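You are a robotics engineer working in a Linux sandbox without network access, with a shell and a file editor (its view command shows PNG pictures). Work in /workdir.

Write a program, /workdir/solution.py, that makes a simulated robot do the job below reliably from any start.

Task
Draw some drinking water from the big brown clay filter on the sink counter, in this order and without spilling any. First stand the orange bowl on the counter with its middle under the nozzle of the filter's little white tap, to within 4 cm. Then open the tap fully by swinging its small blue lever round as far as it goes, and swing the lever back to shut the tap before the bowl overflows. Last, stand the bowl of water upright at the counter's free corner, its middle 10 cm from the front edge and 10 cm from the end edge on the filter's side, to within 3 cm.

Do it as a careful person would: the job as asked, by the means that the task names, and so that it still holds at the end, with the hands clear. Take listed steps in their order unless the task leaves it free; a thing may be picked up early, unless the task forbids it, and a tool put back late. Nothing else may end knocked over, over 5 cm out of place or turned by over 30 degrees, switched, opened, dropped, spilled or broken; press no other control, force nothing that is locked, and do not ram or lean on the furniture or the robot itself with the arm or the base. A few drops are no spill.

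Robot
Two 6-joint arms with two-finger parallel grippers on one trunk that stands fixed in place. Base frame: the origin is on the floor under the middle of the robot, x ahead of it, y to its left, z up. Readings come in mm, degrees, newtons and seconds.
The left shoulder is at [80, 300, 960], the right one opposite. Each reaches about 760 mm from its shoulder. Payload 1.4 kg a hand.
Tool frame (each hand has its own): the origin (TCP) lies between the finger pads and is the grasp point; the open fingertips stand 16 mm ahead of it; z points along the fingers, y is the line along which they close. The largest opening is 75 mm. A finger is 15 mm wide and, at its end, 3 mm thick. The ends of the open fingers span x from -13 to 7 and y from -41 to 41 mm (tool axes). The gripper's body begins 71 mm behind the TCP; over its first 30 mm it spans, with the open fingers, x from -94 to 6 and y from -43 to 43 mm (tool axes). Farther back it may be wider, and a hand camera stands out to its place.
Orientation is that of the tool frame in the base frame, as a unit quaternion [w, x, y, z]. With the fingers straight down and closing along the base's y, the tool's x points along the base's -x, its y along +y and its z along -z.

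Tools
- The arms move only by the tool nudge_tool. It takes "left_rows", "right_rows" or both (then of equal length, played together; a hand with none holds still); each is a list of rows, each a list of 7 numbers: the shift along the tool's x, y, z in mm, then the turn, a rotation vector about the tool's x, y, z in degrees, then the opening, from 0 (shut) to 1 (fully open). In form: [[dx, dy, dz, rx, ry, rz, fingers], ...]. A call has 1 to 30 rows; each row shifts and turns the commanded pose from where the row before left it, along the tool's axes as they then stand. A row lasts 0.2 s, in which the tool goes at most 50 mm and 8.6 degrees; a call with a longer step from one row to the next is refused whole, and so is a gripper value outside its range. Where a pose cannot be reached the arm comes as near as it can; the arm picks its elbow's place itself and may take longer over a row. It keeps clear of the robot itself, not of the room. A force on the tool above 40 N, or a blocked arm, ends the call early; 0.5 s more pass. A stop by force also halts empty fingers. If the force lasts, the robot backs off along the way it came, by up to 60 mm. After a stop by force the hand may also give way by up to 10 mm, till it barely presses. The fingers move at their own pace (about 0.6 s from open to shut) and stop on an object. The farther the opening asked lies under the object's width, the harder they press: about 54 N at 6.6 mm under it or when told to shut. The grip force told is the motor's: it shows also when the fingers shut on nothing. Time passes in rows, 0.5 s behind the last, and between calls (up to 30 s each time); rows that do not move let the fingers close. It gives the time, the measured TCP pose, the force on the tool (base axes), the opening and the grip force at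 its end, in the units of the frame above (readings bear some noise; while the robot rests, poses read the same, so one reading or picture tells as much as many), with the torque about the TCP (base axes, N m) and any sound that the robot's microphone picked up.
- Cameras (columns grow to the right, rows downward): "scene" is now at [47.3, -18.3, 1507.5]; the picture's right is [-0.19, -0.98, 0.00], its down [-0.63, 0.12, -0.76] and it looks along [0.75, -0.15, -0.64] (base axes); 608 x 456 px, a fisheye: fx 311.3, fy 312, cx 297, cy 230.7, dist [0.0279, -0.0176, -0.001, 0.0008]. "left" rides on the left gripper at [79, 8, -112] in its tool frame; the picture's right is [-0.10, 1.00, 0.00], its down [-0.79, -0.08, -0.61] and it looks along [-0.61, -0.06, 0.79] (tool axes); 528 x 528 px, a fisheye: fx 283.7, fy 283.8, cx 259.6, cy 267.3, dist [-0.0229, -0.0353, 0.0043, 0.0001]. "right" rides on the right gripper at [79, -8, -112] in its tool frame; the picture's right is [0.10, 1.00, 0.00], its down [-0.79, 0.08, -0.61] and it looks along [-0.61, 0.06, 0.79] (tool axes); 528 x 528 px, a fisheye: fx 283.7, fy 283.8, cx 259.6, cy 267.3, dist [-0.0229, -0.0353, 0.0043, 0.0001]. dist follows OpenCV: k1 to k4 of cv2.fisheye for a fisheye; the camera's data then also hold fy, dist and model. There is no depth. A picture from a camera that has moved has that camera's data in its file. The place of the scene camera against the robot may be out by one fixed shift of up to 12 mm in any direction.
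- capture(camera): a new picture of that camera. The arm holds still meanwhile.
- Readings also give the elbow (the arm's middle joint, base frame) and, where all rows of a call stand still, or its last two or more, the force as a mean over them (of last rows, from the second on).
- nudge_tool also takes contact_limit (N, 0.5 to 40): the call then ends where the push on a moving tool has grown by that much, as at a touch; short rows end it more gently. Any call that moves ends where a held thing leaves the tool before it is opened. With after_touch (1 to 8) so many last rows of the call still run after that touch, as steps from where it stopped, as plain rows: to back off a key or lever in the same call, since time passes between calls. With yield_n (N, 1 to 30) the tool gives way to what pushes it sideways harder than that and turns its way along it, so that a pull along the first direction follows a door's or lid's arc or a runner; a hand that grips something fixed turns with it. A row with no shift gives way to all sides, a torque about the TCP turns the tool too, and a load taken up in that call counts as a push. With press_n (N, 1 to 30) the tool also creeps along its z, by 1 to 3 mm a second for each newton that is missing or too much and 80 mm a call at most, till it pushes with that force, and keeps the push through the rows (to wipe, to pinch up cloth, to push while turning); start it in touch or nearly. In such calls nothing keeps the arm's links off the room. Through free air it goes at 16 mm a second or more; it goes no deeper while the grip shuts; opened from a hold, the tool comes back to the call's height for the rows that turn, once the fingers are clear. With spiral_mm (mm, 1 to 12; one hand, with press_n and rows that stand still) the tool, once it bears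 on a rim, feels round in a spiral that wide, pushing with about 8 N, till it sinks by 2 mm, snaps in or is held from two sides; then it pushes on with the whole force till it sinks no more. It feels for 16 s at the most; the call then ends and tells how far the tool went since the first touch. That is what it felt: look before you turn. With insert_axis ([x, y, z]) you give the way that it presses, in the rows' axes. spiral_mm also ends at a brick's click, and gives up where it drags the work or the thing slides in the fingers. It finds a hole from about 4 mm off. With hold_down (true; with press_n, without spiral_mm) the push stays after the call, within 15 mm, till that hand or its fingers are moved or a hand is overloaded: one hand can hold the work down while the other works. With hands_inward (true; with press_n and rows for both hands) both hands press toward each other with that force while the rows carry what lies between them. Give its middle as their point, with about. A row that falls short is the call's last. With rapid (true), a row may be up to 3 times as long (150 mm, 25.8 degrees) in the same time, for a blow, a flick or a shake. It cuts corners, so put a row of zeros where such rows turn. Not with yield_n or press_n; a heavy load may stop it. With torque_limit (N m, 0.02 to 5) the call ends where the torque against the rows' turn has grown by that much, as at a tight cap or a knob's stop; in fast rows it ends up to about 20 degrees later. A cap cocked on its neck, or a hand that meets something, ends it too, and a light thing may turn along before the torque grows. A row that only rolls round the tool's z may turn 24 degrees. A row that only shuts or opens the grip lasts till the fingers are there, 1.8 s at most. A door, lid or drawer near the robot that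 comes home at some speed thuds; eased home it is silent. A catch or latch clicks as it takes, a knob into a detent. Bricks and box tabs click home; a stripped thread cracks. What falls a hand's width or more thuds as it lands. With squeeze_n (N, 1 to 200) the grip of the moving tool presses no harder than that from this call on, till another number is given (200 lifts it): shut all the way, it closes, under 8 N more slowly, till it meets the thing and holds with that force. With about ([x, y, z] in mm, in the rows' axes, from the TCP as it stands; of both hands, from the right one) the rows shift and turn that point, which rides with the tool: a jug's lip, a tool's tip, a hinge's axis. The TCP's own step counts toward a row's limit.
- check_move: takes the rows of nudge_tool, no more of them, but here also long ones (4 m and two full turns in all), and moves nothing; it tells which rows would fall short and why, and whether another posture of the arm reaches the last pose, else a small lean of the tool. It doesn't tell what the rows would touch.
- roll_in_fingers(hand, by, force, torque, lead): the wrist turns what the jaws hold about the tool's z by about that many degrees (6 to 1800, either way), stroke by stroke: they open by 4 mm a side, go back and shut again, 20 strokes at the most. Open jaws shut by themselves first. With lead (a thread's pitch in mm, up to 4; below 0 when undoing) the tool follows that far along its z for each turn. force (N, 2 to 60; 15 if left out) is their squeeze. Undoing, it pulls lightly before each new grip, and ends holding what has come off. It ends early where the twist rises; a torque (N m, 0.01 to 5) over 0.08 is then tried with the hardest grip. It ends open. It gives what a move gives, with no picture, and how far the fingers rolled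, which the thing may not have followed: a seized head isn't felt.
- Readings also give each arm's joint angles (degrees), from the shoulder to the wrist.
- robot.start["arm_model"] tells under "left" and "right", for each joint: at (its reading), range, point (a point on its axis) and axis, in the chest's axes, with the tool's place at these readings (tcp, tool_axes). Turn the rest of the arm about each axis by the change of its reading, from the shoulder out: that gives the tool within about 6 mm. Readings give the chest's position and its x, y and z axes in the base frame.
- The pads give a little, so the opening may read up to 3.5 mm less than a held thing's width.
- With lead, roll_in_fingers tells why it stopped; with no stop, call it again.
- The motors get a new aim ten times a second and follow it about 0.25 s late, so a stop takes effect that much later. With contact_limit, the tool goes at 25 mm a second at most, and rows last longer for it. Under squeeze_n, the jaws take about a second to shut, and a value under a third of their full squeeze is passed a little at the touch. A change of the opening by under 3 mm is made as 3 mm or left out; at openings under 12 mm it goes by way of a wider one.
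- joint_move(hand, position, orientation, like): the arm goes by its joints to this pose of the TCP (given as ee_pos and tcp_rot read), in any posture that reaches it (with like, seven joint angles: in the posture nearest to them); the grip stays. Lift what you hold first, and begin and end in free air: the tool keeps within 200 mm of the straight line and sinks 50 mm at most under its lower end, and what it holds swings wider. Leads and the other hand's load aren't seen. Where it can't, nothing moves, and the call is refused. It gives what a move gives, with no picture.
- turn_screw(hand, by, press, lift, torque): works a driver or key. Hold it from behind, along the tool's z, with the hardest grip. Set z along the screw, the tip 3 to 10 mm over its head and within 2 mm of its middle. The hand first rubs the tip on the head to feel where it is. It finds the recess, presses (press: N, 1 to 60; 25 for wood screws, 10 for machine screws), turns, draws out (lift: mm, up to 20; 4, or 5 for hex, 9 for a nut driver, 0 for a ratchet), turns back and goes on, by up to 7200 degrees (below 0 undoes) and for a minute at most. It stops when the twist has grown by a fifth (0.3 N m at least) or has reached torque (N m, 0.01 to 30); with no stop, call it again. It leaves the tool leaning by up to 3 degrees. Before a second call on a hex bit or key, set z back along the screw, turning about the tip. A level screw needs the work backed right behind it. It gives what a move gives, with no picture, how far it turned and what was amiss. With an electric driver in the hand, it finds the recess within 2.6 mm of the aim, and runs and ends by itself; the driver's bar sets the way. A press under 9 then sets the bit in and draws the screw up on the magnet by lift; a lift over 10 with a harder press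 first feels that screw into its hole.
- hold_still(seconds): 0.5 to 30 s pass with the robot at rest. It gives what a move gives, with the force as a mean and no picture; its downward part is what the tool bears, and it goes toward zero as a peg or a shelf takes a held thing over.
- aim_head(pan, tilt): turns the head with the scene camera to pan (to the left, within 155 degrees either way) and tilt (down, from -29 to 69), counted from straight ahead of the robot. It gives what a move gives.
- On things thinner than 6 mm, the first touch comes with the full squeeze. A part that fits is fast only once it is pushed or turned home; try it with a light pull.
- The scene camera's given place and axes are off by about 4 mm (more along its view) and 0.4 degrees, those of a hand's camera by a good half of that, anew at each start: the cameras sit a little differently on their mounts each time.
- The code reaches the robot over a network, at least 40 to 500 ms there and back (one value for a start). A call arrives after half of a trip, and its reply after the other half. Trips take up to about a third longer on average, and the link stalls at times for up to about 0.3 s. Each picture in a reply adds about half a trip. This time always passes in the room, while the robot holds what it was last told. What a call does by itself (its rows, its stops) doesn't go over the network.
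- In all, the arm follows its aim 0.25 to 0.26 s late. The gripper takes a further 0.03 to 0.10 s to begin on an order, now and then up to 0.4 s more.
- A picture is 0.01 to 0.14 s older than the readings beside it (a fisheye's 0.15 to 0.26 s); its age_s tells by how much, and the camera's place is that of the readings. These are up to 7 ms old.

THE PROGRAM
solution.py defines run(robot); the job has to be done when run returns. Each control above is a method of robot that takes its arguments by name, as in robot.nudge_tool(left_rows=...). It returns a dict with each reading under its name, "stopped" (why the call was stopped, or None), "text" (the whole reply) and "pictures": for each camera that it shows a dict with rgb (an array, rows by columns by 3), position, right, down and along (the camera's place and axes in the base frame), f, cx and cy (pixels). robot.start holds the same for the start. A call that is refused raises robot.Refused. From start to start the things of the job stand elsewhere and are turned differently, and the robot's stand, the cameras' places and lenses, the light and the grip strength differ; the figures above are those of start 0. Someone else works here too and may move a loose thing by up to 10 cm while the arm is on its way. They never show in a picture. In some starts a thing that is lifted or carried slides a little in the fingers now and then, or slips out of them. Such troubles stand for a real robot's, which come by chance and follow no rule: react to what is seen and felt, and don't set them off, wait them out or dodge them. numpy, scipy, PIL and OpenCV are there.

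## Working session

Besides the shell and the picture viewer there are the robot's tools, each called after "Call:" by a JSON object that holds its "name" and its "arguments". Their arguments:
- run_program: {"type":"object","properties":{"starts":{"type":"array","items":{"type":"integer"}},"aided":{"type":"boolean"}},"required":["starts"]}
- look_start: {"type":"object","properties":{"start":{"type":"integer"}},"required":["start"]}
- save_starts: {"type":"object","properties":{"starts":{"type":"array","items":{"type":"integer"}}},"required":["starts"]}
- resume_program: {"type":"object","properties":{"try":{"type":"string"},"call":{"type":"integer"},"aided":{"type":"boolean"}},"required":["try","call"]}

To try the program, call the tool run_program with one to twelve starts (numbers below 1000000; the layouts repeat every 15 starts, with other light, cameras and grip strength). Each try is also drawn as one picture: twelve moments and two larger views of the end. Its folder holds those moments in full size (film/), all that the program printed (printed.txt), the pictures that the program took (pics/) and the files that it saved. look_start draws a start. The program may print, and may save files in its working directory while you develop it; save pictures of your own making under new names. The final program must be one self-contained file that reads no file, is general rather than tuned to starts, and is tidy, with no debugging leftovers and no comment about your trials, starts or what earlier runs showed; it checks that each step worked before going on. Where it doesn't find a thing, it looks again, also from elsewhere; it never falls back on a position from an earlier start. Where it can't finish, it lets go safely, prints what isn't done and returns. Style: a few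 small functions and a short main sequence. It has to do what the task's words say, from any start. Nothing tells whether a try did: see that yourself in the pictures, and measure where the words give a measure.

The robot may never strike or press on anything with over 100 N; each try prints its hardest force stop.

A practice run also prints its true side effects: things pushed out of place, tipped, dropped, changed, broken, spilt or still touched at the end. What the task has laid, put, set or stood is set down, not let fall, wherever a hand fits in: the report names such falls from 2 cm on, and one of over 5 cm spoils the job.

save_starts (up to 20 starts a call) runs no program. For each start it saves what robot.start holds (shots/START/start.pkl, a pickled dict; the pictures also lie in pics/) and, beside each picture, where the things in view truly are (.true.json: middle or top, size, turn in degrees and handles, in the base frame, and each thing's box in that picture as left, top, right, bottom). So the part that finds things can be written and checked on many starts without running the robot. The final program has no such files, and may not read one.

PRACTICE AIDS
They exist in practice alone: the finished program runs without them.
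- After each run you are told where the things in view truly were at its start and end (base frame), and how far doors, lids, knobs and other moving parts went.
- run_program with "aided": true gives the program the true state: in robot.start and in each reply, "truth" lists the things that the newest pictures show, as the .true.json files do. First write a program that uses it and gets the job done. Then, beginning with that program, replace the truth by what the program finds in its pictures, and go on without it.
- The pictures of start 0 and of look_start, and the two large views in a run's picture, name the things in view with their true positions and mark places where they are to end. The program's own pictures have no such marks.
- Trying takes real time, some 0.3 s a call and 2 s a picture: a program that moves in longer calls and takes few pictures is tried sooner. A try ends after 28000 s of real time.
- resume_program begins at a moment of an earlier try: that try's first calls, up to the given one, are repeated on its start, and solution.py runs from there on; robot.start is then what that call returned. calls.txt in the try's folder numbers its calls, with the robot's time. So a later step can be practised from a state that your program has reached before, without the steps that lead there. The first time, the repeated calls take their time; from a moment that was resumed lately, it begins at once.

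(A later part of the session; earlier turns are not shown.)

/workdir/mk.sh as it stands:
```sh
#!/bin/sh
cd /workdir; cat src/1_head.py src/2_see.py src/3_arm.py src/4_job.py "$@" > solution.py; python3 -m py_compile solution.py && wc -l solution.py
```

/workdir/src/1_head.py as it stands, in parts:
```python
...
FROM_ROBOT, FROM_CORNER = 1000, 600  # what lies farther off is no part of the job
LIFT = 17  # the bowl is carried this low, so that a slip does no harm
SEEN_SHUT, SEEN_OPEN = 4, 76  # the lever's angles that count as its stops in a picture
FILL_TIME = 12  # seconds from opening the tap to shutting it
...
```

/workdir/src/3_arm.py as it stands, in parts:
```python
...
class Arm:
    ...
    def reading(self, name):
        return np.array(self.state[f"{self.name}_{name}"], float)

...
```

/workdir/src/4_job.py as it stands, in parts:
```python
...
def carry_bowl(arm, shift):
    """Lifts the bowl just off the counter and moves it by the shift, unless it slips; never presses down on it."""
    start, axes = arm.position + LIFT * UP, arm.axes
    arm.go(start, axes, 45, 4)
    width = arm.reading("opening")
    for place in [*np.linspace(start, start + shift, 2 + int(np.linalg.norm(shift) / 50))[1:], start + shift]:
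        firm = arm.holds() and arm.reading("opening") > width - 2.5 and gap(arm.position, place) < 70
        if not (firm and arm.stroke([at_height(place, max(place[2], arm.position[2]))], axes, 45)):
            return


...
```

```bash
cd /workdir && cat runs/030*/printed.txt; awk '{printf "%s:%s:%s  ", $1,$2,substr($4,1,3)}' runs/030_start570004/calls.txt; echo; ls runs/030_start570004/pics | grep png | tr '\n' ' '; echo; ls runs/030_start570004/film runs/029_start480002/film | tr '\n' ' '; cat runs/029_start480002/pics/076_scene.json
python3 - <<'E'
from PIL import Image
import glob
def sheet(d,names,out):
    ims=[Image.open(f'{d}/pics/{n}.png').convert('RGB') for n in names]
    W=Image.new('RGB',(4*400,400*((len(ims)+3)//4)))
    for i,im in enumerate(ims):
        if im.size[0]==608: im=im.crop((220,60,460,300))
        W.paste(im.resize((400,400),Image.LANCZOS),(400*(i%4),400*(i//4)))
    W.save(out)
sheet('runs/029_start480002',['055_scene','057_left','059_left','064_scene','076_scene','078_left','085_scene','101_scene'],'/tmp/a.png')
E
```

```text
1:1.7:nud  2:4.9:nud  3:6.4:nud  4:9.4:nud  5:10.6:aim  6:10.7:cap  7:11.0:cap  8:13.9:nud  9:14.0:cap  10:15.3:nud  11:15.3:cap  12:16.7:nud  13:18.1:nud  14:19.2:nud  15:19.3:cap  16:20.4:nud  17:21.1:nud  18:23.1:nud  19:24.7:nud  20:26.5:nud  21:27.3:nud  22:28.2:nud  23:29.2:nud  24:30.2:nud  25:31.2:nud  26:32.1:nud  27:33.1:nud  28:34.5:nud  29:36.2:nud  30:36.9:nud  31:38.3:nud  32:38.4:cap  33:41.0:nud  34:41.0:cap  35:42.5:nud  36:43.3:nud  37:43.4:cap  38:45.0:nud  39:45.1:cap  40:46.1:nud  41:51.3:nud  42:51.4:cap  43:58.0:hol  44:59.4:nud  45:65.0:nud  46:65.0:cap  47:66.5:nud  48:66.6:cap  49:70.5:nud  50:70.5:cap  51:74.2:nud  52:74.3:cap  53:75.7:nud  54:75.7:cap  55:77.1:nud  56:78.5:nud  57:79.6:nud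  58:79.7:cap  59:80.8:nud  60:81.8:nud  61:82.5:nud  62:84.5:nud  63:85.5:nud  64:87.1:nud  65:88.5:nud  66:88.5:cap  67:89.6:nud  68:89.7:cap  69:91.0:nud  70:91.1:cap  71:92.4:nud  72:93.8:nud  73:94.8:nud  74:94.8:cap  75:95.9:nud  76:96.9:nud  77:97.7:nud  78:99.2:nud  79:100.8:nud  80:102.4:nud  81:103.2:nud  82:104.2:nud  83:105.1:nud  84:106.1:nud  85:107.1:nud  86:108.0:nud  87:109.4:nud  88:111.0:nud  89:112.0:nud  90:113.3:nud  91:113.4:cap  92:116.3:nud  
000_left.png 000_right.png 000_scene.png 007_scene.png 008_scene.png 010_left.png 012_left.png 017_scene.png 037_scene.png 039_left.png 042_left.png 045_left.png 049_left.png 055_left.png 057_scene.png 059_scene.png 061_left.png 064_left.png 068_scene.png 077_scene.png 079_left.png 081_left.png 086_scene.png 106_scene.png 
runs/029_start480002/film: 00_0s.png 01_11s.png 02_19s.png 03_30s.png 04_37s.png 05_49s.png 06_65s.png 07_73s.png 08_85s.png 09_90s.png 10_103s.png 11_110s.png  runs/030_start570004/film: 00_0s.png 01_11s.png 02_19s.png 03_30s.png 04_38s.png 05_58s.png 06_67s.png 07_80s.png 08_89s.png 09_95s.png 10_113s.png 11_116s.png {"position": [41.2, 7.7, 1494.9], "right": [0.0885, -0.9961, 0.0], "down": [-0.7414, -0.0659, -0.6679], "along": [0.6652, 0.0591, -0.7443], "f": 311.3, "cx": 297.0, "cy": 230.7, "fy": 312.0, "dist": [0.0279, -0.0176, -0.001, 0.0008], "model": "fisheye", "age_s": 0.206}
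```

View /tmp/a.png

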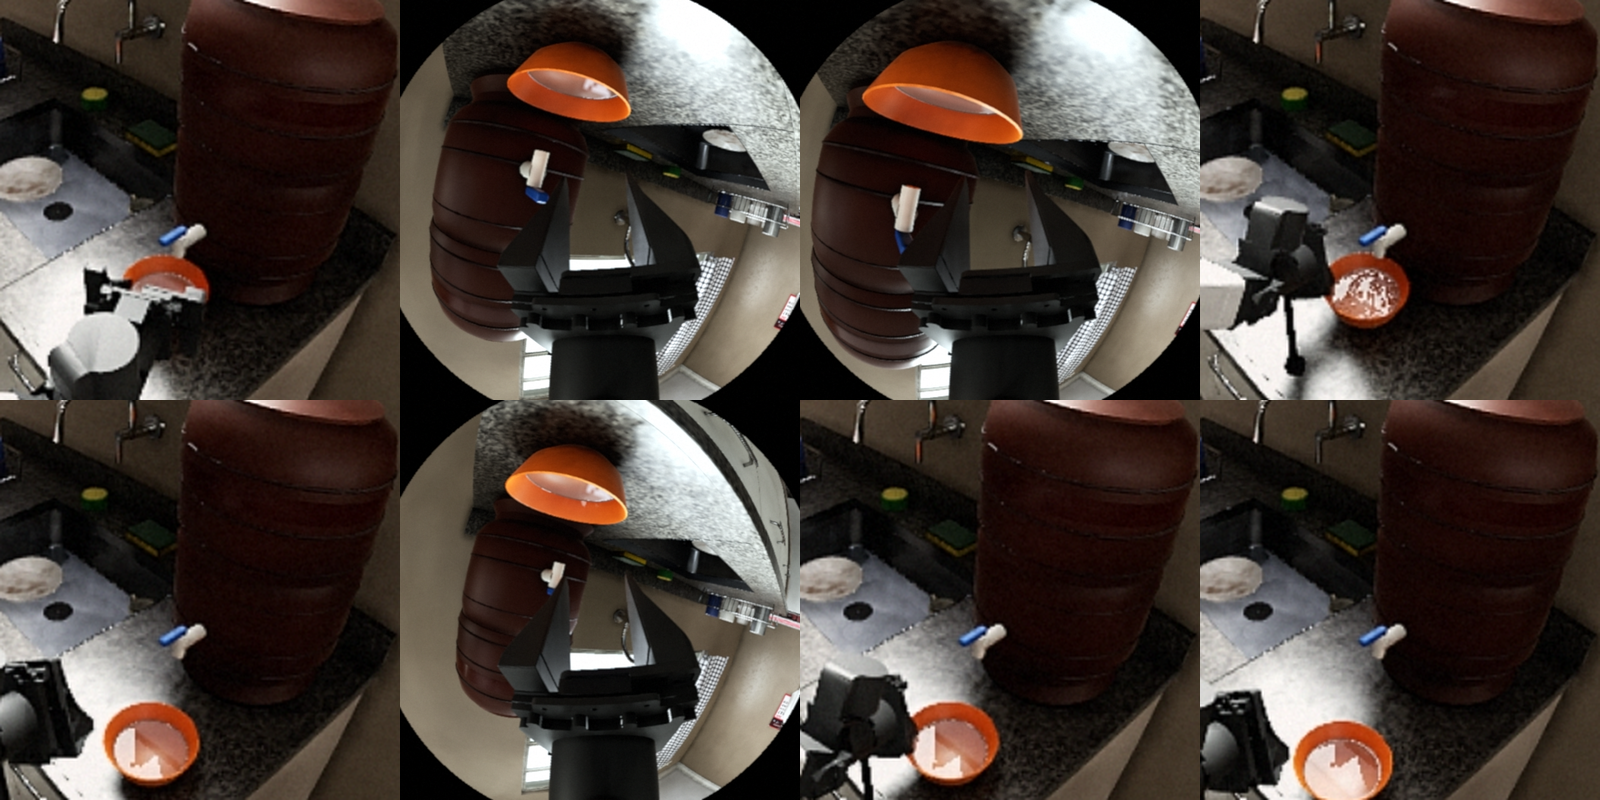

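```bash
cd /workdir && cp solution.py old/final_029.py && cat > solution.py <<'E'
def run(robot):
    print(robot.start["text"])
E
```

```text
(no output)
```

Call:
{"name": "resume_program", "arguments": {"try": "runs/029_start480002", "call": 59}}

```text
start 480002: the program ran to its end; ended at 79 s after 0 calls; force stops 0; side effects: bowl is still touched; picture: runs/031_start480002/film.png
truly, at the start (base frame, mm): bowl middle [513.0, 159.0, 898.0], turned 173.0 degrees; sink counter near end top [502.0, 78.0, 870.0], turned -45.0 degrees; clay filter tap middle [544.0, 0.0, 1026.0], turned to 0.0 degrees (shut 0.0, open 80.0); clay water filter middle [661.0, -116.0, 995.0], turned -135.0 degrees
truly, at the end (base frame, mm): bowl middle [457.0, 24.0, 910.0], turned 175.0 degrees; sink counter near end top [502.0, 78.0, 870.0], turned -45.0 degrees; clay filter tap middle [544.0, 0.0, 1026.0], turned to 0.0 degrees (shut 0.0, open 80.0); clay water filter middle [661.0, -116.0, 995.0], turned -135.0 degrees; clay filter top chamber middle [679.0, -134.0, 1220.0], turned -135.0 degrees
truly, parts that move: clay filter tap turns from 0 (shut) to 80 (open) degrees: 0 at the start, 0 to 80 on the way, 0 at the end; sink window lever turns from 0 (shut) to 60 (open) degrees: -0 at the start, -0 to -0 on the way, -0 at the end
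t: 79.1
left_ee_pos: [466.4, 80.5, 930.3]
left_tcp_rot: [0.451, -0.004, 0.871, -0.194]
left_ft_force: [4.9, -1.6, -2.5]
left_wrist_torque: [0.2, 0.08, -0.04]
left_opening: 3.2
left_finger_force: 51.2
left_joint angles: [27.3, 8.9, 0.0, 126.3, -14.0, 93.7, 25.8]
left_elbow: [114.1, 272.0, 1221.0]
right_ee_pos: [328.9, -344.6, 1058.4]
right_tcp_rot: [0.424, -0.003, 0.906, -0.003]
right_ft_force: [0.7, 1.1, 0.5]
right_wrist_torque: [0.02, 0.05, -0.02]
right_opening: 75.2
right_finger_force: 0.0
right_joint angles: [-14.4, -33.2, 0.0, 121.8, 42.1, 79.2, -9.8]
right_elbow: [-61.1, -269.1, 1181.1]
left joints allow a turn about the tool's z of: [150.0, -90.0]
chest position: [-0.1, 0.1, 959.8]
chest axes: [[1.0, 0.0, 0.0], [0.0, 1.0, 0.0], [0.0, 0.0, 1.0]]
head pan, tilt: [5.1, 48.1]
```

Call:
{"name": "resume_program", "arguments": {"try": "runs/029_start480002", "call": 60}}

```text
start 480002: the program ran to its end; ended at 81 s after 0 calls; force stops 0; side effects: bowl is still touched; picture: runs/032_start480002/film.png
truly, at the start (base frame, mm): bowl middle [513.0, 159.0, 898.0], turned 173.0 degrees; sink counter near end top [502.0, 78.0, 870.0], turned -45.0 degrees; clay filter tap middle [544.0, 0.0, 1026.0], turned to 0.0 degrees (shut 0.0, open 80.0); clay water filter middle [661.0, -116.0, 995.0], turned -135.0 degrees
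truly, at the end (base frame, mm): bowl middle [412.0, 29.0, 909.0], turned 172.0 degrees; sink counter near end top [502.0, 78.0, 870.0], turned -45.0 degrees; clay filter tap middle [544.0, 0.0, 1026.0], turned to 0.0 degrees (shut 0.0, open 80.0); clay water filter middle [661.0, -116.0, 995.0], turned -135.0 degrees; clay filter top chamber middle [679.0, -134.0, 1220.0], turned -135.0 degrees
truly, parts that move: clay filter tap turns from 0 (shut) to 80 (open) degrees: 0 at the start, 0 to 0 on the way, 0 at the end
t: 80.9
left_ee_pos: [421.0, 87.6, 932.1]
left_tcp_rot: [0.454, -0.005, 0.868, -0.199]
left_ft_force: [4.5, -1.3, -3.0]
left_wrist_torque: [0.11, -0.06, -0.06]
left_opening: 2.4
left_finger_force: 51.2
left_joint angles: [30.0, -0.4, 0.0, 136.5, -15.4, 95.7, 27.3]
left_elbow: [76.1, 291.0, 1224.0]
right_ee_pos: [328.9, -344.6, 1058.4]
right_tcp_rot: [0.424, -0.003, 0.906, -0.003]
right_ft_force: [0.7, 1.1, 0.5]
right_wrist_torque: [0.02, 0.05, -0.02]
right_opening: 75.2
right_finger_force: 0.0
right_joint angles: [-14.4, -33.2, 0.0, 121.8, 42.1, 79.2, -9.8]
right_elbow: [-61.1, -269.1, 1181.1]
left joints allow a turn about the tool's z of: [150.0, -90.0]
chest position: [-0.1, 0.1, 959.8]
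chest axes: [[1.0, 0.0, 0.0], [0.0, 1.0, 0.0], [0.0, 0.0, 1.0]]
head pan, tilt: [5.1, 48.1]
```

Call:
{"name": "resume_program", "arguments": {"try": "runs/030_start570004", "call": 61}}

```text
start 570004: the program ran to its end; ended at 83 s after 0 calls; force stops 0; side effects: bowl is still touched; picture: runs/033_start570004/film.png
truly, at the start (base frame, mm): bowl middle [603.0, 172.0, 898.0], turned 71.0 degrees; sink counter near end top [608.0, 113.0, 870.0], turned -45.0 degrees; clay filter tap middle [651.0, 35.0, 1026.0], turned to 0.0 degrees (shut 0.0, open 80.0); clay water filter middle [767.0, -81.0, 995.0], turned -135.0 degrees
truly, at the end (base frame, mm): bowl middle [645.0, 45.0, 912.0], turned 66.0 degrees; sink counter near end top [608.0, 113.0, 870.0], turned -45.0 degrees; clay filter tap middle [651.0, 35.0, 1026.0], turned to -0.0 degrees (shut 0.0, open 80.0); clay water filter middle [767.0, -81.0, 995.0], turned -135.0 degrees; clay filter top chamber middle [785.0, -99.0, 1220.0], turned -135.0 degrees
truly, parts that move: clay filter tap turns from 0 (shut) to 80 (open) degrees: 0 at the start, 0 to 80 on the way, -0 at the end
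t: 82.5
left_ee_pos: [656.9, 100.8, 926.9]
left_tcp_rot: [0.443, -0.007, 0.876, -0.191]
left_ft_force: [8.1, -2.5, -1.3]
left_wrist_torque: [0.18, 0.05, -0.02]
left_opening: 4.3
left_finger_force: 59.6
left_joint angles: [15.4, 44.5, 0.0, 72.8, 5.2, 83.7, 19.8]
left_elbow: [258.0, 245.0, 1148.0]
right_ee_pos: [329.7, -345.5, 1057.0]
right_tcp_rot: [0.423, -0.001, 0.906, -0.001]
right_ft_force: [-0.5, -0.1, 0.8]
right_wrist_torque: [-0.01, 0.08, -0.06]
right_opening: 75.0
right_finger_force: 0.0
right_joint angles: [-14.9, -32.9, 0.0, 121.9, 41.9, 78.7, -9.8]
right_elbow: [-59.0, -268.0, 1182.0]
left joints allow a turn about the tool's z of: [140.0, -90.0]
chest position: [0.2, 0.0, 959.9]
chest axes: [[1.0, 0.0, 0.0], [0.0, 1.0, 0.0], [0.0, 0.0, 1.0]]
head pan, tilt: [4.9, 48.0]
```

Call:
{"name": "resume_program", "arguments": {"try": "runs/030_start570004", "call": 62}}

```text
start 570004: the program ran to its end; ended at 85 s after 0 calls; force stops 0; side effects: none; picture: runs/034_start570004/film.png
truly, at the start (base frame, mm): bowl middle [603.0, 172.0, 898.0], turned 71.0 degrees; sink counter near end top [608.0, 113.0, 870.0], turned -45.0 degrees; clay filter tap middle [651.0, 35.0, 1026.0], turned to 0.0 degrees (shut 0.0, open 80.0); clay water filter middle [767.0, -81.0, 995.0], turned -135.0 degrees
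truly, at the end (base frame, mm): bowl middle [628.0, 42.0, 898.0], turned 66.0 degrees; sink counter near end top [608.0, 113.0, 870.0], turned -45.0 degrees; clay filter tap middle [651.0, 35.0, 1026.0], turned to -0.0 degrees (shut 0.0, open 80.0); clay water filter middle [767.0, -81.0, 995.0], turned -135.0 degrees; clay filter top chamber middle [785.0, -99.0, 1220.0], turned -135.0 degrees
truly, parts that move: clay filter tap turns from 0 (shut) to 80 (open) degrees: 0 at the start, 0 to 0 on the way, -0 at the end
t: 84.5
left_ee_pos: [625.2, 108.1, 947.4]
left_tcp_rot: [0.468, -0.009, 0.861, -0.201]
left_ft_force: [-0.7, -0.1, 0.4]
left_wrist_torque: [0.02, 0.02, 0.0]
left_opening: 0.0
left_finger_force: 34.5
left_joint angles: [15.6, 34.3, 0.0, 87.8, -3.2, 83.8, 20.4]
left_elbow: [223.0, 255.0, 1178.0]
right_ee_pos: [329.7, -345.5, 1057.0]
right_tcp_rot: [0.423, 0.0, 0.906, -0.001]
right_ft_force: [-0.8, -0.3, 0.2]
right_wrist_torque: [-0.02, 0.03, -0.01]
right_opening: 75.0
right_finger_force: 0.0
right_joint angles: [-14.8, -32.9, 0.0, 121.9, 41.9, 78.8, -9.7]
right_elbow: [-59.0, -268.0, 1182.0]
left joints allow a turn about the tool's z of: [140.0, -90.0]
chest position: [0.2, 0.0, 959.9]
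chest axes: [[1.0, 0.0, 0.0], [0.0, 1.0, 0.0], [0.0, 0.0, 1.0]]
head pan, tilt: [4.9, 48.0]
stopped in row 5 (left hand): the held thing left the tool; the commanded pose is now the measured one
```

```bash
cd /workdir && cp old/final_029.py solution.py && md5sum solution.py && for d in runs/03[1-4]*; do echo "== $d"; grep -E 'left_(ee|open|finger|ft)|sound|^t:|stopped' $d/printed.txt; done
```

```text
295ab30573d5b82cc28e6cf3edce5d6b  solution.py
== runs/031_start480002
t: 79.1
left_ee_pos: [466.4, 80.5, 930.3]
left_ft_force: [4.9, -1.6, -2.5]
left_opening: 3.2
left_finger_force: 51.2
== runs/032_start480002
t: 80.9
left_ee_pos: [421.0, 87.6, 932.1]
left_ft_force: [4.5, -1.3, -3.0]
left_opening: 2.4
left_finger_force: 51.2
== runs/033_start570004
t: 82.5
left_ee_pos: [656.9, 100.8, 926.9]
left_ft_force: [8.1, -2.5, -1.3]
left_opening: 4.3
left_finger_force: 59.6
== runs/034_start570004
t: 84.5
left_ee_pos: [625.2, 108.1, 947.4]
left_ft_force: [-0.7, -0.1, 0.4]
left_opening: 0.0
left_finger_force: 34.5
stopped in row 5 (left hand): the held thing left the tool; the commanded pose is now the measured one
```

```bash
cd /workdir && cat > dev/creep.py <<'E'
import glob,re,sys
import numpy as np
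for pat in sys.argv[1:]:
  for d in sorted(glob.glob(pat)):
    try: L=open(d+'/log.txt').read().split('\n')
    except: continue
    full=False;cur=None;lasthand=None;laststroke=None
    for l in L:
        if '== open_tap' in l: full=True
        if 'stroke' in l: laststroke=l
        m=re.search(r'grip 0 ([\d.]+)',l)
        if m and cur is None:
            e=re.search(r'stroke (\w) \[(.*?)\] err \[(.*?)\]',laststroke)
            p=np.array(e.group(2).split(),float); er=np.array(e.group(3).split(),float)
            cur=dict(w=[float(m.group(1))],arm=e.group(1),z=p[2]+er[2],ez=er[2],tilt=None,fault=False)
        elif cur is not None:
            if 'FAULT' in l: cur['fault']=True
            t=re.search(r'RIM head.*true \(\[(.*?)\], (\d+)\)',l)
            if t: cur['tilt']=(float(t.group(1).split(',')[2]),int(t.group(2)))
            m=re.search(r'open ([\d.]+) elbow',l)
            if m: cur['w'].append(float(m.group(1)))
            if 'carry_bowl' in l or 'leave_bowl' in l:
                if not cur['fault']: print(d[5:],'FULL ' if full else 'empty',cur['arm'],'z %.0f ez %+.1f'%(cur['z'],cur['ez']),cur['tilt'],cur['w'])
                cur=None
E
python3 dev/creep.py 'runs/02[3-7]*' | grep FULL; ls runs | cut -c1-3 | uniq -c | tr '\n' ' '
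```

```text
023_start101 FULL  r z 912 ez +1.7 (900.0, 4) [3.2, 3.2, 3.2, 3.2, 3.2, 3.2]
023_start102 FULL  r z 896 ez -0.1 (901.0, 5) [3.4, 3.4, 3.4, 3.4, 3.4, 3.4, 3.4, 3.4, 3.4]
023_start107 FULL  l z 914 ez +0.5 (898.0, 0) [6.3, 6.3, 6.3, 6.3, 6.3, 6.3]
023_start3170 FULL  l z 894 ez -0.5 (902.0, 8) [7.5, 7.5, 7.5, 7.5, 7.5]
023_start908888 FULL  l z 908 ez +0.9 (899.0, 2) [6.3, 6.1, 6.1, 6.1, 6.1, 6.1, 6.1, 6.1]
024_start102 FULL  r z 894 ez -1.2 (902.0, 7) [7.9, 7.9, 7.9, 7.9, 7.9, 7.9, 7.9, 7.9]
024_start108 FULL  l z 918 ez +0.1 (899.0, 1) [7.0, 7.0, 7.0, 7.0, 7.0, 7.0, 7.0]
024_start111 FULL  l z 904 ez -1.5 (900.0, 3) [7.5, 7.2, 7.2, 6.9, 6.9, 6.9, 6.9, 6.9]
024_start204 FULL  r z 920 ez +0.4 (899.0, 1) [4.8, 4.8, 4.8, 4.8, 4.8, 4.8, 4.8, 4.8, 4.8, 4.8, 4.8, 4.8]
024_start612344 FULL  l z 930 ez +0.2 (898.0, 0) [2.6, 2.6, 2.6, 2.6, 2.6, 2.6, 2.6]
027_start101 FULL  l z 899 ez -0.2 (900.0, 3) [7.0, 7.0, 7.0, 7.0, 7.0, 11.5, 6.4]
027_start102 FULL  r z 895 ez +0.1 (900.0, 5) [8.2, 8.1, 8.1, 8.1, 8.1, 8.1, 8.1, 8.1, 8.1]
027_start105 FULL  r z 893 ez -0.7 (902.0, 8) [7.8, 7.6, 7.6, 7.6, 7.6, 7.6, 7.6, 7.6]
027_start108 FULL  l z 919 ez +0.6 (899.0, 1) [7.0, 7.0, 7.0, 7.0, 7.0, 7.0, 7.0]
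027_start204 FULL  r z 919 ez +0.5 (900.0, 4) [6.8, 6.6, 6.6, 6.6, 6.6, 6.6, 6.6, 6.6]
027_start612344 FULL  l z 933 ez +2.8 (898.0, 0) [2.6, 2.6, 2.6, 2.6, 2.6, 2.6, 2.6, 2.6]
      1 002       1 003       2 005       1 006       1 007       3 008       1 009      12 010       5 011       6 012       3 013      12 014      12 015       6 023       8 024       1 025      12 026       9 027      12 028      12 029      12 030       1 031       1 032       1 033       1 034 
```

```bash
cd /workdir && ./mk.sh dev/hooks.py
```

```text
701 solution.py
```

Call:
{"name": "run_program", "arguments": {"starts": [480002,570004], "aided": true}}

```text
start 480002: the program ran to its end; ended at 94 s after 72 calls; force stops 0; side effects: none; picture: runs/035_start480002/film.png
truly, at the start (base frame, mm): bowl middle [513.0, 159.0, 898.0], turned 173.0 degrees; sink counter near end top [502.0, 78.0, 870.0], turned -45.0 degrees; clay filter tap middle [544.0, 0.0, 1026.0], turned to 0.0 degrees (shut 0.0, open 80.0); clay water filter middle [661.0, -116.0, 995.0], turned -135.0 degrees
truly, at the end (base frame, mm): bowl middle [411.0, 29.0, 898.0], turned 179.0 degrees; sink counter near end top [502.0, 78.0, 870.0], turned -45.0 degrees; clay filter tap middle [544.0, 0.0, 1026.0], turned to -0.0 degrees (shut 0.0, open 80.0); clay water filter middle [661.0, -116.0, 995.0], turned -135.0 degrees; clay filter top chamber middle [679.0, -134.0, 1220.0], turned -135.0 degrees
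truly, parts that move: clay filter tap turns from 0 (shut) to 80 (open) degrees: 0 at the start, 0 to 80 on the way, -0 at the end; sink window lever turns from 0 (shut) to 60 (open) degrees: -0 at the start, -0 to -0 on the way, -0 at the end

start 570004: the program ran to its end; ended at 96 s after 74 calls; force stops 0; side effects: none; picture: runs/035_start570004/film.png
truly, at the start (base frame, mm): bowl middle [603.0, 172.0, 898.0], turned 71.0 degrees; sink counter near end top [608.0, 113.0, 870.0], turned -45.0 degrees; clay filter tap middle [651.0, 35.0, 1026.0], turned to 0.0 degrees (shut 0.0, open 80.0); clay water filter middle [767.0, -81.0, 995.0], turned -135.0 degrees
truly, at the end (base frame, mm): bowl middle [518.0, 67.0, 898.0], turned 71.0 degrees; sink counter near end top [608.0, 113.0, 870.0], turned -45.0 degrees; clay filter tap middle [651.0, 35.0, 1026.0], turned to -0.0 degrees (shut 0.0, open 80.0)
truly, parts that move: clay filter tap turns from 0 (shut) to 80 (open) degrees: 0 at the start, 0 to 80 on the way, -0 at the end
```

```bash
cd /workdir && md5sum solution.py old/final_029.py && python3 dev/creep.py 'runs/035*' 'runs/026*' 'runs/014*' ; for d in runs/035*; do echo $d; sed -n '/shut_tap/,$p' $d/log.txt | cut -c1-170; done
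```

```text
6e09f002c47609a7ea2196449e3bcc56  solution.py
295ab30573d5b82cc28e6cf3edce5d6b  old/final_029.py
035_start480002 empty l z 915 ez +1.4 (898.0, 0) [3.6, 4.0, 3.2, 3.2, 3.2, 3.2, 3.2]
035_start480002 FULL  l z 914 ez -0.1 (898.0, 1) [6.0, 6.0, 6.0, 6.0, 6.0, 6.0, 6.0, 6.0]
035_start570004 empty l z 915 ez +1.1 (899.0, 1) [5.0, 4.9, 4.9, 4.9, 4.9, 4.9, 4.8]
035_start570004 FULL  l z 915 ez +1.5 (898.0, 1) [5.6, 5.6, 5.6, 5.6, 5.6, 5.6, 5.6, 5.6]
014_start100 empty l z 903 ez -0.0 (900.0, 3) [7.3, 7.3, 7.3, 7.3, 7.3, 7.3]
014_start100 FULL  l z 902 ez -0.2 (899.0, 3) [8.1, 8.1, 8.1, 8.1, 8.1, 8.1, 8.1, 8.1]
014_start101 empty l z 898 ez -0.2 (900.0, 4) [7.0, 7.0, 7.0, 7.0, 6.7, 6.7, 6.7]
014_start101 FULL  l z 900 ez +1.4 (899.0, 1) [8.0, 8.0, 8.0, 8.0, 8.0, 8.0, 8.0, 8.0]
014_start102 empty r z 899 ez +0.0 (900.0, 3) [6.5, 6.5, 6.3, 6.3, 6.3, 6.3, 6.3, 6.3, 6.3]
014_start102 FULL  r z 896 ez +0.6 (900.0, 3) [6.1, 6.1, 6.1, 6.1, 6.1, 6.1, 6.1, 6.1]
014_start103 empty l z 920 ez +0.4 (898.0, 0) [3.4, 3.4, 3.4, 3.4, 3.4, 3.4]
014_start103 FULL  l z 920 ez -1.3 (899.0, 2) [4.9, 4.9, 4.9, 4.9, 4.9, 4.9, 3.4, 3.4, 3.4]
014_start104 empty l z 926 ez +0.2 (900.0, 3) [5.6, 5.6, 5.6, 5.6, 5.6, 5.6, 5.6, 5.6, 5.6, 5.6]
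014_start104 FULL  l z 928 ez -0.2 (899.0, 1) [7.0, 7.0, 7.0, 7.0, 7.0, 7.0, 7.0, 7.0]
014_start105 empty r z 897 ez -0.0 (901.0, 6) [4.2, 4.2, 4.2, 4.2, 4.0, 4.0, 4.0, 4.0]
014_start105 FULL  r z 895 ez -0.9 (902.0, 8) [4.2, 4.0, 4.0, 4.0, 4.0, 4.0, 4.0, 4.0, 4.0]
014_start106 empty l z 913 ez +0.3 (901.0, 5) [4.6, 4.4, 4.4, 4.4, 4.4, 4.4, 4.4]
014_start106 FULL  l z 918 ez +0.0 (900.0, 4) [4.4, 4.4, 4.4, 4.4, 4.4, 4.4, 4.4]
014_start107 empty l z 916 ez +0.9 (899.0, 2) [2.1, 2.1, 2.1, 2.1, 2.1, 2.1, 2.1, 2.1, 2.1]
014_start107 FULL  l z 914 ez -0.3 (899.0, 3) [3.4, 3.1, 3.1, 3.1, 3.1, 3.1, 3.1, 3.1]
014_start108 empty l z 915 ez -0.2 (899.0, 2) [6.8, 6.7, 6.7, 6.7, 6.7, 6.7, 6.7]
014_start108 FULL  l z 919 ez +0.9 (899.0, 1) [7.2, 7.2, 7.2, 7.2, 7.2, 7.2, 7.2]
014_start109 empty l z 914 ez +0.8 (899.0, 1) [5.9, 5.9, 5.6, 5.6, 5.6, 5.6, 5.6, 5.6]
014_start109 FULL  l z 914 ez +1.0 (898.0, 1) [6.7, 6.7, 6.7, 6.7, 6.7, 6.7, 6.7, 6.7]
014_start110 empty l z 901 ez +0.7 (901.0, 5) [7.1, 7.1, 7.1, 6.5, 6.5, 6.5, 6.5]
014_start110 FULL  l z 895 ez +0.2 (900.0, 4) [8.1, 8.1, 8.1, 8.1, 7.8, 7.8, 7.8, 7.4]
014_start111 empty l z 906 ez +0.9 (901.0, 6) [6.0, 5.7, 5.7, 5.7, 5.7, 5.7, 5.7, 5.7]
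014_start111 FULL  l z 906 ez +0.3 (900.0, 4) [7.5, 7.5, 7.5, 7.5, 6.9, 6.9, 6.9, 6.9]
runs/035_start480002
  63.3 == shut_tap None
  63.3 RIM head [([1419.9, 1150.8], 0.88), ([549.6, -2.6], 0.83)]  true ([542.0, 5.0, 898.0], 0) snap 12
  66.0  stroke l [ 490.9   68.5 1006. ] err [-0.8 -0.  -2.3] rot 0.5 F [-5.9  1.7 -2.1] open 40.8 elbow 108  
  66.0 RIM hand [([545.5, 4.1, 923.0, -0.9, 0.2], 0.98), ([545.4, 4.2, 923.0, -0.9, 0.1], 0.98)]  true ([542.0, 5.0, 898.0], 0) snap 13
  67.4  stroke l [541.   65.8 968. ] err [-0.4 -0.6 -0.3] rot 0.4 F [-6.6  0.5 -0.5] open 40.8 elbow 101  
  67.4 RIM hand [([545.9, 5.7, 923.9, -0.8, -0.0], 1.0), ([546.1, 5.6, 923.9, -0.9, -0.1], 1.0)]  true ([542.0, 5.0, 898.0], 0) snap 14
  68.8  stroke l [556.1  64.8 941.9] err [0.4 1.2 1. ] rot 0.3 F [-4.6  1.7  0.9] open 40.8 elbow 101  
  70.2  stroke l [556.1  64.8 913.9] err [ 1.5 -1.2 -0.1] rot 0.8 F [ 2.9 -0.8  1.7] open 40.8 elbow 104  
  70.2 grip 0 6.0 50.9
  70.2 == take_bowl [545.9   5.7 923.9]
  70.2 RIM head [([554.7, -0.7], 0.8)]  true ([546.0, 6.0, 898.0], 1) snap 15
  72.3  stroke l [558.   63.2 931.7] err [ -5.3   3.6 -13.1] rot 2.6 F [-1.6  0.4 -4.4] open 6.0 elbow 103  
  73.3  stroke l [558.   63.2 931.7] err [-2.3  3.2 -7.4] rot 1.7 F [ 4.5 -1.6 -5.6] open 6.0 elbow 103  
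  74.1  stroke l [558.   63.2 931.7] err [-0.1 -0.2 -0.7] rot 0.3 F [ 4.2 -2.4 -3.2] open 6.0 elbow 103  
  75.9  stroke l [512.3  71.5 931.7] err [-1.   0.4 -1.4] rot 0.2 F [ 5.8 -1.3 -2.4] open 6.0 elbow 116  
  77.7  stroke l [466.5  79.8 931.7] err [ 0.6  0.3 -2. ] rot 0.4 F [ 4.2 -1.7 -2.2] open 6.0 elbow 127  
  79.5  stroke l [420.8  88.1 931.7] err [-0.   0.6 -0.7] rot 0.3 F [ 3.2 -1.8 -2.5] open 6.0 elbow 137  
  80.2  stroke l [420.8  88.1 931.7] err [-1.  -0.1 -0.6] rot 0.2 F [-1.3  1.6 -5.4] open 6.0 elbow 137  
  80.2 == carry_bowl None
  81.4  stroke l [419.8  88.  926.1] err [ 2.3 -1.3  1.3] rot 0.5 F [-0.1 -0.8  0.2] open 6.0 elbow 137  
  82.4  stroke l [419.8  88.  922.4] err [-0.7  0.6 -0.8] rot 0.2 F [-0.1  0.8  0. ] open 6.0 elbow 138  
  83.4  stroke l [419.8  88.  916.6] err [-0.5  0.4 -0.6] rot 0.4 F [ 0.9 -0.2  0.7] open 6.0 elbow 138  
  84.4  stroke l [419.8  88.  911. ] err [ 2.2 -1.6  3.2] rot 0.7 F [-0.3  0.6  1.9] open 6.0 elbow 139  
  85.3  stroke l [419.8  88.  909.2] err [ 2.9 -1.   4.5] rot 1.4 F [-1.5  0.3 -0.6] open 6.0 elbow 139  
  85.3 grip 0.55 40.8 0.1
  88.3  stroke l [422.7  86.5 955.8] err [ 2.8 -3.   9.7] rot 1.9 F [ 0.1  0.2 -2.4] open 40.8 elbow 134  
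  89.3  stroke l [422.7  86.5 955.8] err [-0.2  0.5  0. ] rot 0.1 F [ 0.  -0.3  3.5] open 40.8 elbow 134  
  90.8  stroke l [354.6 115.5 997.6] err [ 0.7 -0.7  1.9] rot 0.6 F [ 2.8 -2.  -1.1] open 40.8 elbow 139  
  90.8 == leave_bowl None
  90.8 RIM head [([416.5, 23.6], 1.0)]  true ([411.0, 29.0, 898.0], 0) snap 16
  90.8 == place_bowl None
  93.6  stroke l [ 330  345 1060] err [ 0.2 -0.1 -2.7] rot 0.6 F [-2.5 -2.2 -5. ] open 40.8 elbow 121  
  93.6 END ([411.0, 29.0, 898.0], 0)
runs/035_start570004
  62.5 == shut_tap None
  62.5 RIM head [([1500.8, 1175.0], 0.78)] NONE true ([647.0, 42.0, 898.0], 0) snap 12
  66.4  stroke l [ 330  345 1060] err [-2.6 -2.7  0.7] rot 0.7 F [-1.1 -1.5 -4.1] open 74.8 elbow 122  
  66.4 RIM head [([654.6, 44.4], 1.0)]  true ([647.0, 42.0, 898.0], 0) snap 13
  70.3  stroke l [ 596.   115.6 1006. ] err [ 1.6  0.8 -5.1] rot 0.6 F [-0.4  0.6  0.1] open 40.7 elbow 85  
  70.3 RIM hand [([647.7, 39.5, 922.9, 0.1, -0.3], 0.98), ([647.7, 39.5, 922.9, 0.1, -0.3], 0.97)]  true ([647.0, 42.0, 898.0], 0) snap 14
  71.7  stroke l [643.3 101.2 967.9] err [-2.4  2.2 -0.4] rot 0.4 F [-5.3  2.  -0.4] open 40.7 elbow 74  
  71.7 RIM hand [([647.8, 41.2, 923.1, 0.3, -0.4], 0.98), ([647.6, 41.4, 923.2, 0.3, -0.3], 0.98)]  true ([647.0, 42.0, 898.0], 0) snap 15
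  73.1  stroke l [658.2 100.3 941.1] err [ 0.5  0.2 -0.8] rot 0.3 F [-7.9  0.9 -0.9] open 40.7 elbow 71  
  74.5  stroke l [658.2 100.3 913.1] err [ 0.6 -0.6  1.5] rot 0.4 F [ 1.9 -0.8  1.7] open 40.7 elbow 75  
  74.5 grip 0 5.6 59.5
  74.5 == take_bowl [647.8  41.2 923.1]
  74.5 RIM head [([654.8, 43.9], 0.83)]  true ([647.0, 42.0, 898.0], 1) snap 16
  76.6  stroke l [659.1 100.2 930.7] err [ -4.    1.7 -13.6] rot 2.3 F [-0.8 -0.2 -5.9] open 5.6 elbow 72  
  77.6  stroke l [659.1 100.2 930.7] err [-3.   0.3 -5.8] rot 1.0 F [12.1 -2.3 -3. ] open 5.6 elbow 73  
  78.3  stroke l [659.1 100.2 930.7] err [ 0.1  1.5 -2.2] rot 0.4 F [-7.7  2.1 -4.6] open 5.6 elbow 73  
  79.9  stroke l [615.5 108.3 930.7] err [-1.8 -1.2  0.4] rot 0.5 F [10.3 -1.4 -2.4] open 5.6 elbow 90  
  81.5  stroke l [571.9 116.4 931.1] err [-0.2  1.3 -2.1] rot 0.4 F [ 8.6 -0.5 -1.9] open 5.6 elbow 104  
  83.1  stroke l [528.2 124.5 930.7] err [ 1.2 -0.4 -2.2] rot 0.2 F [ 5.9 -1.1 -1.6] open 5.6 elbow 116  
  83.8  stroke l [528.2 124.5 930.7] err [-0.4  0.4 -0.3] rot 0.3 F [ 0.8  0.1 -4.2] open 5.6 elbow 116  
  83.8 == carry_bowl None
  84.8  stroke l [527.8 124.9 925.4] err [ 1.9 -1.4  4.7] rot 0.8 F [0.4 0.4 1.4] open 5.6 elbow 116  
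  85.8  stroke l [527.8 124.9 925.1] err [-2.1 -0.4 -4.1] rot 0.9 F [ 1.  -0.7  1. ] open 5.6 elbow 116  
  86.8  stroke l [527.8 124.9 916. ] err [0.1 0.5 0.6] rot 0.2 F [-0.5  0.4  0.4] open 5.6 elbow 117  
  87.7  stroke l [527.8 124.9 911.6] err [ 0.6 -0.4  1.4] rot 0.3 F [-3.2  1.1  1.1] open 5.6 elbow 118  
  88.7  stroke l [527.8 124.9 908. ] err [ 2.7 -1.5  5.2] rot 1.3 F [-0.6  0.7  1.7] open 5.6 elbow 118  
  88.7 grip 0.55 41.6 0.1
  91.2  stroke l [532.  122.5 957.4] err [ 2.  -1.2  7.2] rot 1.4 F [ 1.4 -1.  -2.4] open 41.6 elbow 113  
  92.0  stroke l [532.  122.5 957.4] err [0.8 0.  1.4] rot 0.2 F [-8.4  2.9 -1.1] open 41.6 elbow 113  
  93.4  stroke l [464.2 151.6 999.6] err [ 2.  -0.7  2.2] rot 0.4 F [ 4.  -2.   0.9] open 41.6 elbow 123  
  93.4 == leave_bowl None
  93.4 RIM head [([523.5, 69.1], 1.0)]  true ([518.0, 67.0, 898.0], 0) snap 17
  93.4 == place_bowl None
  96.3  stroke l [ 330  345 1060] err [-1.1  0.3  0.1] rot 0.5 F [-0.3 -2.3 -2.9] open 41.6 elbow 121  
  96.3 END ([518.0, 67.0, 898.0], 0)
```

```bash
cd /workdir && cat > solution.py <<'E'
def run(robot):
    print({k: robot.start[k] for k in ("t", "left_ee_pos", "left_opening", "left_finger_force", "stopped")})
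E
```

```text
(no output)
```

Call:
{"name": "resume_program", "arguments": {"try": "runs/029_start480002", "call": 53}}

```text
start 480002: the program ran to its end; ended at 73 s after 0 calls; force stops 0; side effects: bowl is still touched; picture: runs/036_start480002/film.png
truly, at the start (base frame, mm): bowl middle [513.0, 159.0, 898.0], turned 173.0 degrees; sink counter near end top [502.0, 78.0, 870.0], turned -45.0 degrees; clay filter tap middle [544.0, 0.0, 1026.0], turned to 0.0 degrees (shut 0.0, open 80.0); clay water filter middle [661.0, -116.0, 995.0], turned -135.0 degrees
truly, at the end (base frame, mm): bowl middle [549.0, 5.0, 898.0], turned 178.0 degrees; sink counter near end top [502.0, 78.0, 870.0], turned -45.0 degrees; clay filter tap middle [544.0, 0.0, 1026.0], turned to -0.0 degrees (shut 0.0, open 80.0); clay water filter middle [661.0, -116.0, 995.0], turned -135.0 degrees; clay filter top chamber middle [679.0, -134.0, 1220.0], turned -135.0 degrees; used coffee cup middle [903.0, 69.0, 760.0], turned 25.0 degrees
truly, parts that move: clay filter tap turns from 0 (shut) to 80 (open) degrees: 0 at the start, 0 to 80 on the way, -0 at the end; sink window lever turns from 0 (shut) to 60 (open) degrees: -0 at the start, -0 to -0 on the way, -0 at the end
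{'t': 72.5, 'left_ee_pos': [559.7, 63.8, 914.7], 'left_opening': 5.2, 'left_finger_force': 51.1, 'stopped': None}
```

Call:
{"name": "resume_program", "arguments": {"try": "runs/029_start480002", "call": 57}}

```text
start 480002: the program ran to its end; ended at 76 s after 0 calls; force stops 0; side effects: bowl is still touched; picture: runs/037_start480002/film.png
truly, at the start (base frame, mm): bowl middle [513.0, 159.0, 898.0], turned 173.0 degrees; sink counter near end top [502.0, 78.0, 870.0], turned -45.0 degrees; clay filter tap middle [544.0, 0.0, 1026.0], turned to 0.0 degrees (shut 0.0, open 80.0); clay water filter middle [661.0, -116.0, 995.0], turned -135.0 degrees
truly, at the end (base frame, mm): bowl middle [549.0, 6.0, 915.0], turned 178.0 degrees; sink counter near end top [502.0, 78.0, 870.0], turned -45.0 degrees; clay filter tap middle [544.0, 0.0, 1026.0], turned to -0.0 degrees (shut 0.0, open 80.0); clay water filter middle [661.0, -116.0, 995.0], turned -135.0 degrees; clay filter top chamber middle [679.0, -134.0, 1220.0], turned -135.0 degrees; used coffee cup middle [903.0, 69.0, 760.0], turned 25.0 degrees
truly, parts that move: clay filter tap turns from 0 (shut) to 80 (open) degrees: 0 at the start, 0 to 0 on the way, -0 at the end
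{'t': 75.5, 'left_ee_pos': [560.8, 65.1, 933.0], 'left_opening': 5.2, 'left_finger_force': 51.2, 'stopped': None}
```

Call:
{"name": "resume_program", "arguments": {"try": "runs/029_start480002", "call": 58}}

```text
start 480002: the program ran to its end; ended at 77 s after 0 calls; force stops 0; side effects: bowl is still touched; picture: runs/038_start480002/film.png
truly, at the start (base frame, mm): bowl middle [513.0, 159.0, 898.0], turned 173.0 degrees; sink counter near end top [502.0, 78.0, 870.0], turned -45.0 degrees; clay filter tap middle [544.0, 0.0, 1026.0], turned to 0.0 degrees (shut 0.0, open 80.0); clay water filter middle [661.0, -116.0, 995.0], turned -135.0 degrees
truly, at the end (base frame, mm): bowl middle [502.0, 17.0, 913.0], turned 178.0 degrees; sink counter near end top [502.0, 78.0, 870.0], turned -45.0 degrees; clay filter tap middle [544.0, 0.0, 1026.0], turned to -0.0 degrees (shut 0.0, open 80.0); clay water filter middle [661.0, -116.0, 995.0], turned -135.0 degrees; clay filter top chamber middle [679.0, -134.0, 1220.0], turned -135.0 degrees; used coffee cup middle [903.0, 69.0, 760.0], turned 25.0 degrees
truly, parts that move: clay filter tap turns from 0 (shut) to 80 (open) degrees: 0 at the start, 0 to 0 on the way, -0 at the end
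{'t': 77.3, 'left_ee_pos': [512.7, 73.7, 930.8], 'left_opening': 5.2, 'left_finger_force': 51.2, 'stopped': None}
```

Call:
{"name": "resume_program", "arguments": {"try": "runs/030_start570004", "call": 57}}

```text
start 570004: the program ran to its end; ended at 80 s after 0 calls; force stops 0; side effects: bowl is still touched; picture: runs/039_start570004/film.png
truly, at the start (base frame, mm): bowl middle [603.0, 172.0, 898.0], turned 71.0 degrees; sink counter near end top [608.0, 113.0, 870.0], turned -45.0 degrees; clay filter tap middle [651.0, 35.0, 1026.0], turned to 0.0 degrees (shut 0.0, open 80.0); clay water filter middle [767.0, -81.0, 995.0], turned -135.0 degrees
truly, at the end (base frame, mm): bowl middle [645.0, 43.0, 899.0], turned 66.0 degrees; sink counter near end top [608.0, 113.0, 870.0], turned -45.0 degrees; clay filter tap middle [651.0, 35.0, 1026.0], turned to -0.0 degrees (shut 0.0, open 80.0); clay water filter middle [767.0, -81.0, 995.0], turned -135.0 degrees; clay filter top chamber middle [785.0, -99.0, 1220.0], turned -135.0 degrees
truly, parts that move: clay filter tap turns from 0 (shut) to 80 (open) degrees: 0 at the start, 0 to 80 on the way, -0 at the end
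{'t': 79.6, 'left_ee_pos': [657.5, 101.3, 911.9], 'left_opening': 4.3, 'left_finger_force': 59.1, 'stopped': None}
```

Call:
{"name": "resume_program", "arguments": {"try": "runs/030_start570004", "call": 60}}

```text
start 570004: the program ran to its end; ended at 82 s after 0 calls; force stops 0; side effects: bowl is still touched; picture: runs/040_start570004/film.png
truly, at the start (base frame, mm): bowl middle [603.0, 172.0, 898.0], turned 71.0 degrees; sink counter near end top [608.0, 113.0, 870.0], turned -45.0 degrees; clay filter tap middle [651.0, 35.0, 1026.0], turned to 0.0 degrees (shut 0.0, open 80.0); clay water filter middle [767.0, -81.0, 995.0], turned -135.0 degrees
truly, at the end (base frame, mm): bowl middle [643.0, 45.0, 909.0], turned 66.0 degrees; sink counter near end top [608.0, 113.0, 870.0], turned -45.0 degrees; clay filter tap middle [651.0, 35.0, 1026.0], turned to -0.0 degrees (shut 0.0, open 80.0); clay water filter middle [767.0, -81.0, 995.0], turned -135.0 degrees; clay filter top chamber middle [785.0, -99.0, 1220.0], turned -135.0 degrees
truly, parts that move: clay filter tap turns from 0 (shut) to 80 (open) degrees: 0 at the start, 0 to 0 on the way, -0 at the end
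{'t': 81.8, 'left_ee_pos': [656.2, 102.6, 924.9], 'left_opening': 4.3, 'left_finger_force': 59.6, 'stopped': None}
```

```bash
cd /workdir && cp old/final_029.py solution.py && md5sum solution.py
```

```text
295ab30573d5b82cc28e6cf3edce5d6b  solution.py
```

```bash
cd /workdir && python3 - <<'E'
p='src/4_job.py';s=open(p).read()
a='arm.reading("opening") > width - 2.5'
assert a in s
s=s.replace(a,'arm.reading("opening") > width - SLID')
open(p,'w').write(s)
p='src/1_head.py';s=open(p).read()
a='LIFT = 17  # the bowl is carried this low, so that a slip does no harm\n'
assert a in s
s=s.replace(a,'LIFT = 17  # a bowl of water is carried just clear of the counter\nSLID = 1.2  # the fingers close by more than this when the bowl slides in them\n')
open(p,'w').write(s)
E
./mk.sh; diff old/final_029.py solution.py; md5sum solution.py; awk 'length>120' solution.py; python3 -c "
print([(n,n%15) for n in [120000,130006,140012,150003,160009,170015,180006,190012,210008,230004,240010,250016]])
print([(n,n%15) for n in [260007,270013,280004,290010,710011,720002,730013,740004,750005,760011,780008,790014]])"
```

```text
650 solution.py
26c26,27
< LIFT = 17  # the bowl is carried this low, so that a slip does no harm
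---
> LIFT = 17  # a bowl of water is carried just clear of the counter
> SLID = 1.2  # the fingers close by more than this when the bowl slides in them
468c469
<         firm = arm.holds() and arm.reading("opening") > width - 2.5 and gap(arm.position, place) < 70
---
>         firm = arm.holds() and arm.reading("opening") > width - SLID and gap(arm.position, place) < 70
78dee33d603151a476bf60d96b9bf30e  solution.py
[(120000, 0), (130006, 1), (140012, 2), (150003, 3), (160009, 4), (170015, 5), (180006, 6), (190012, 7), (210008, 8), (230004, 9), (240010, 10), (250016, 11)]
[(260007, 12), (270013, 13), (280004, 14), (290010, 0), (710011, 1), (720002, 2), (730013, 8), (740004, 9), (750005, 5), (760011, 6), (780008, 8), (790014, 9)]
```

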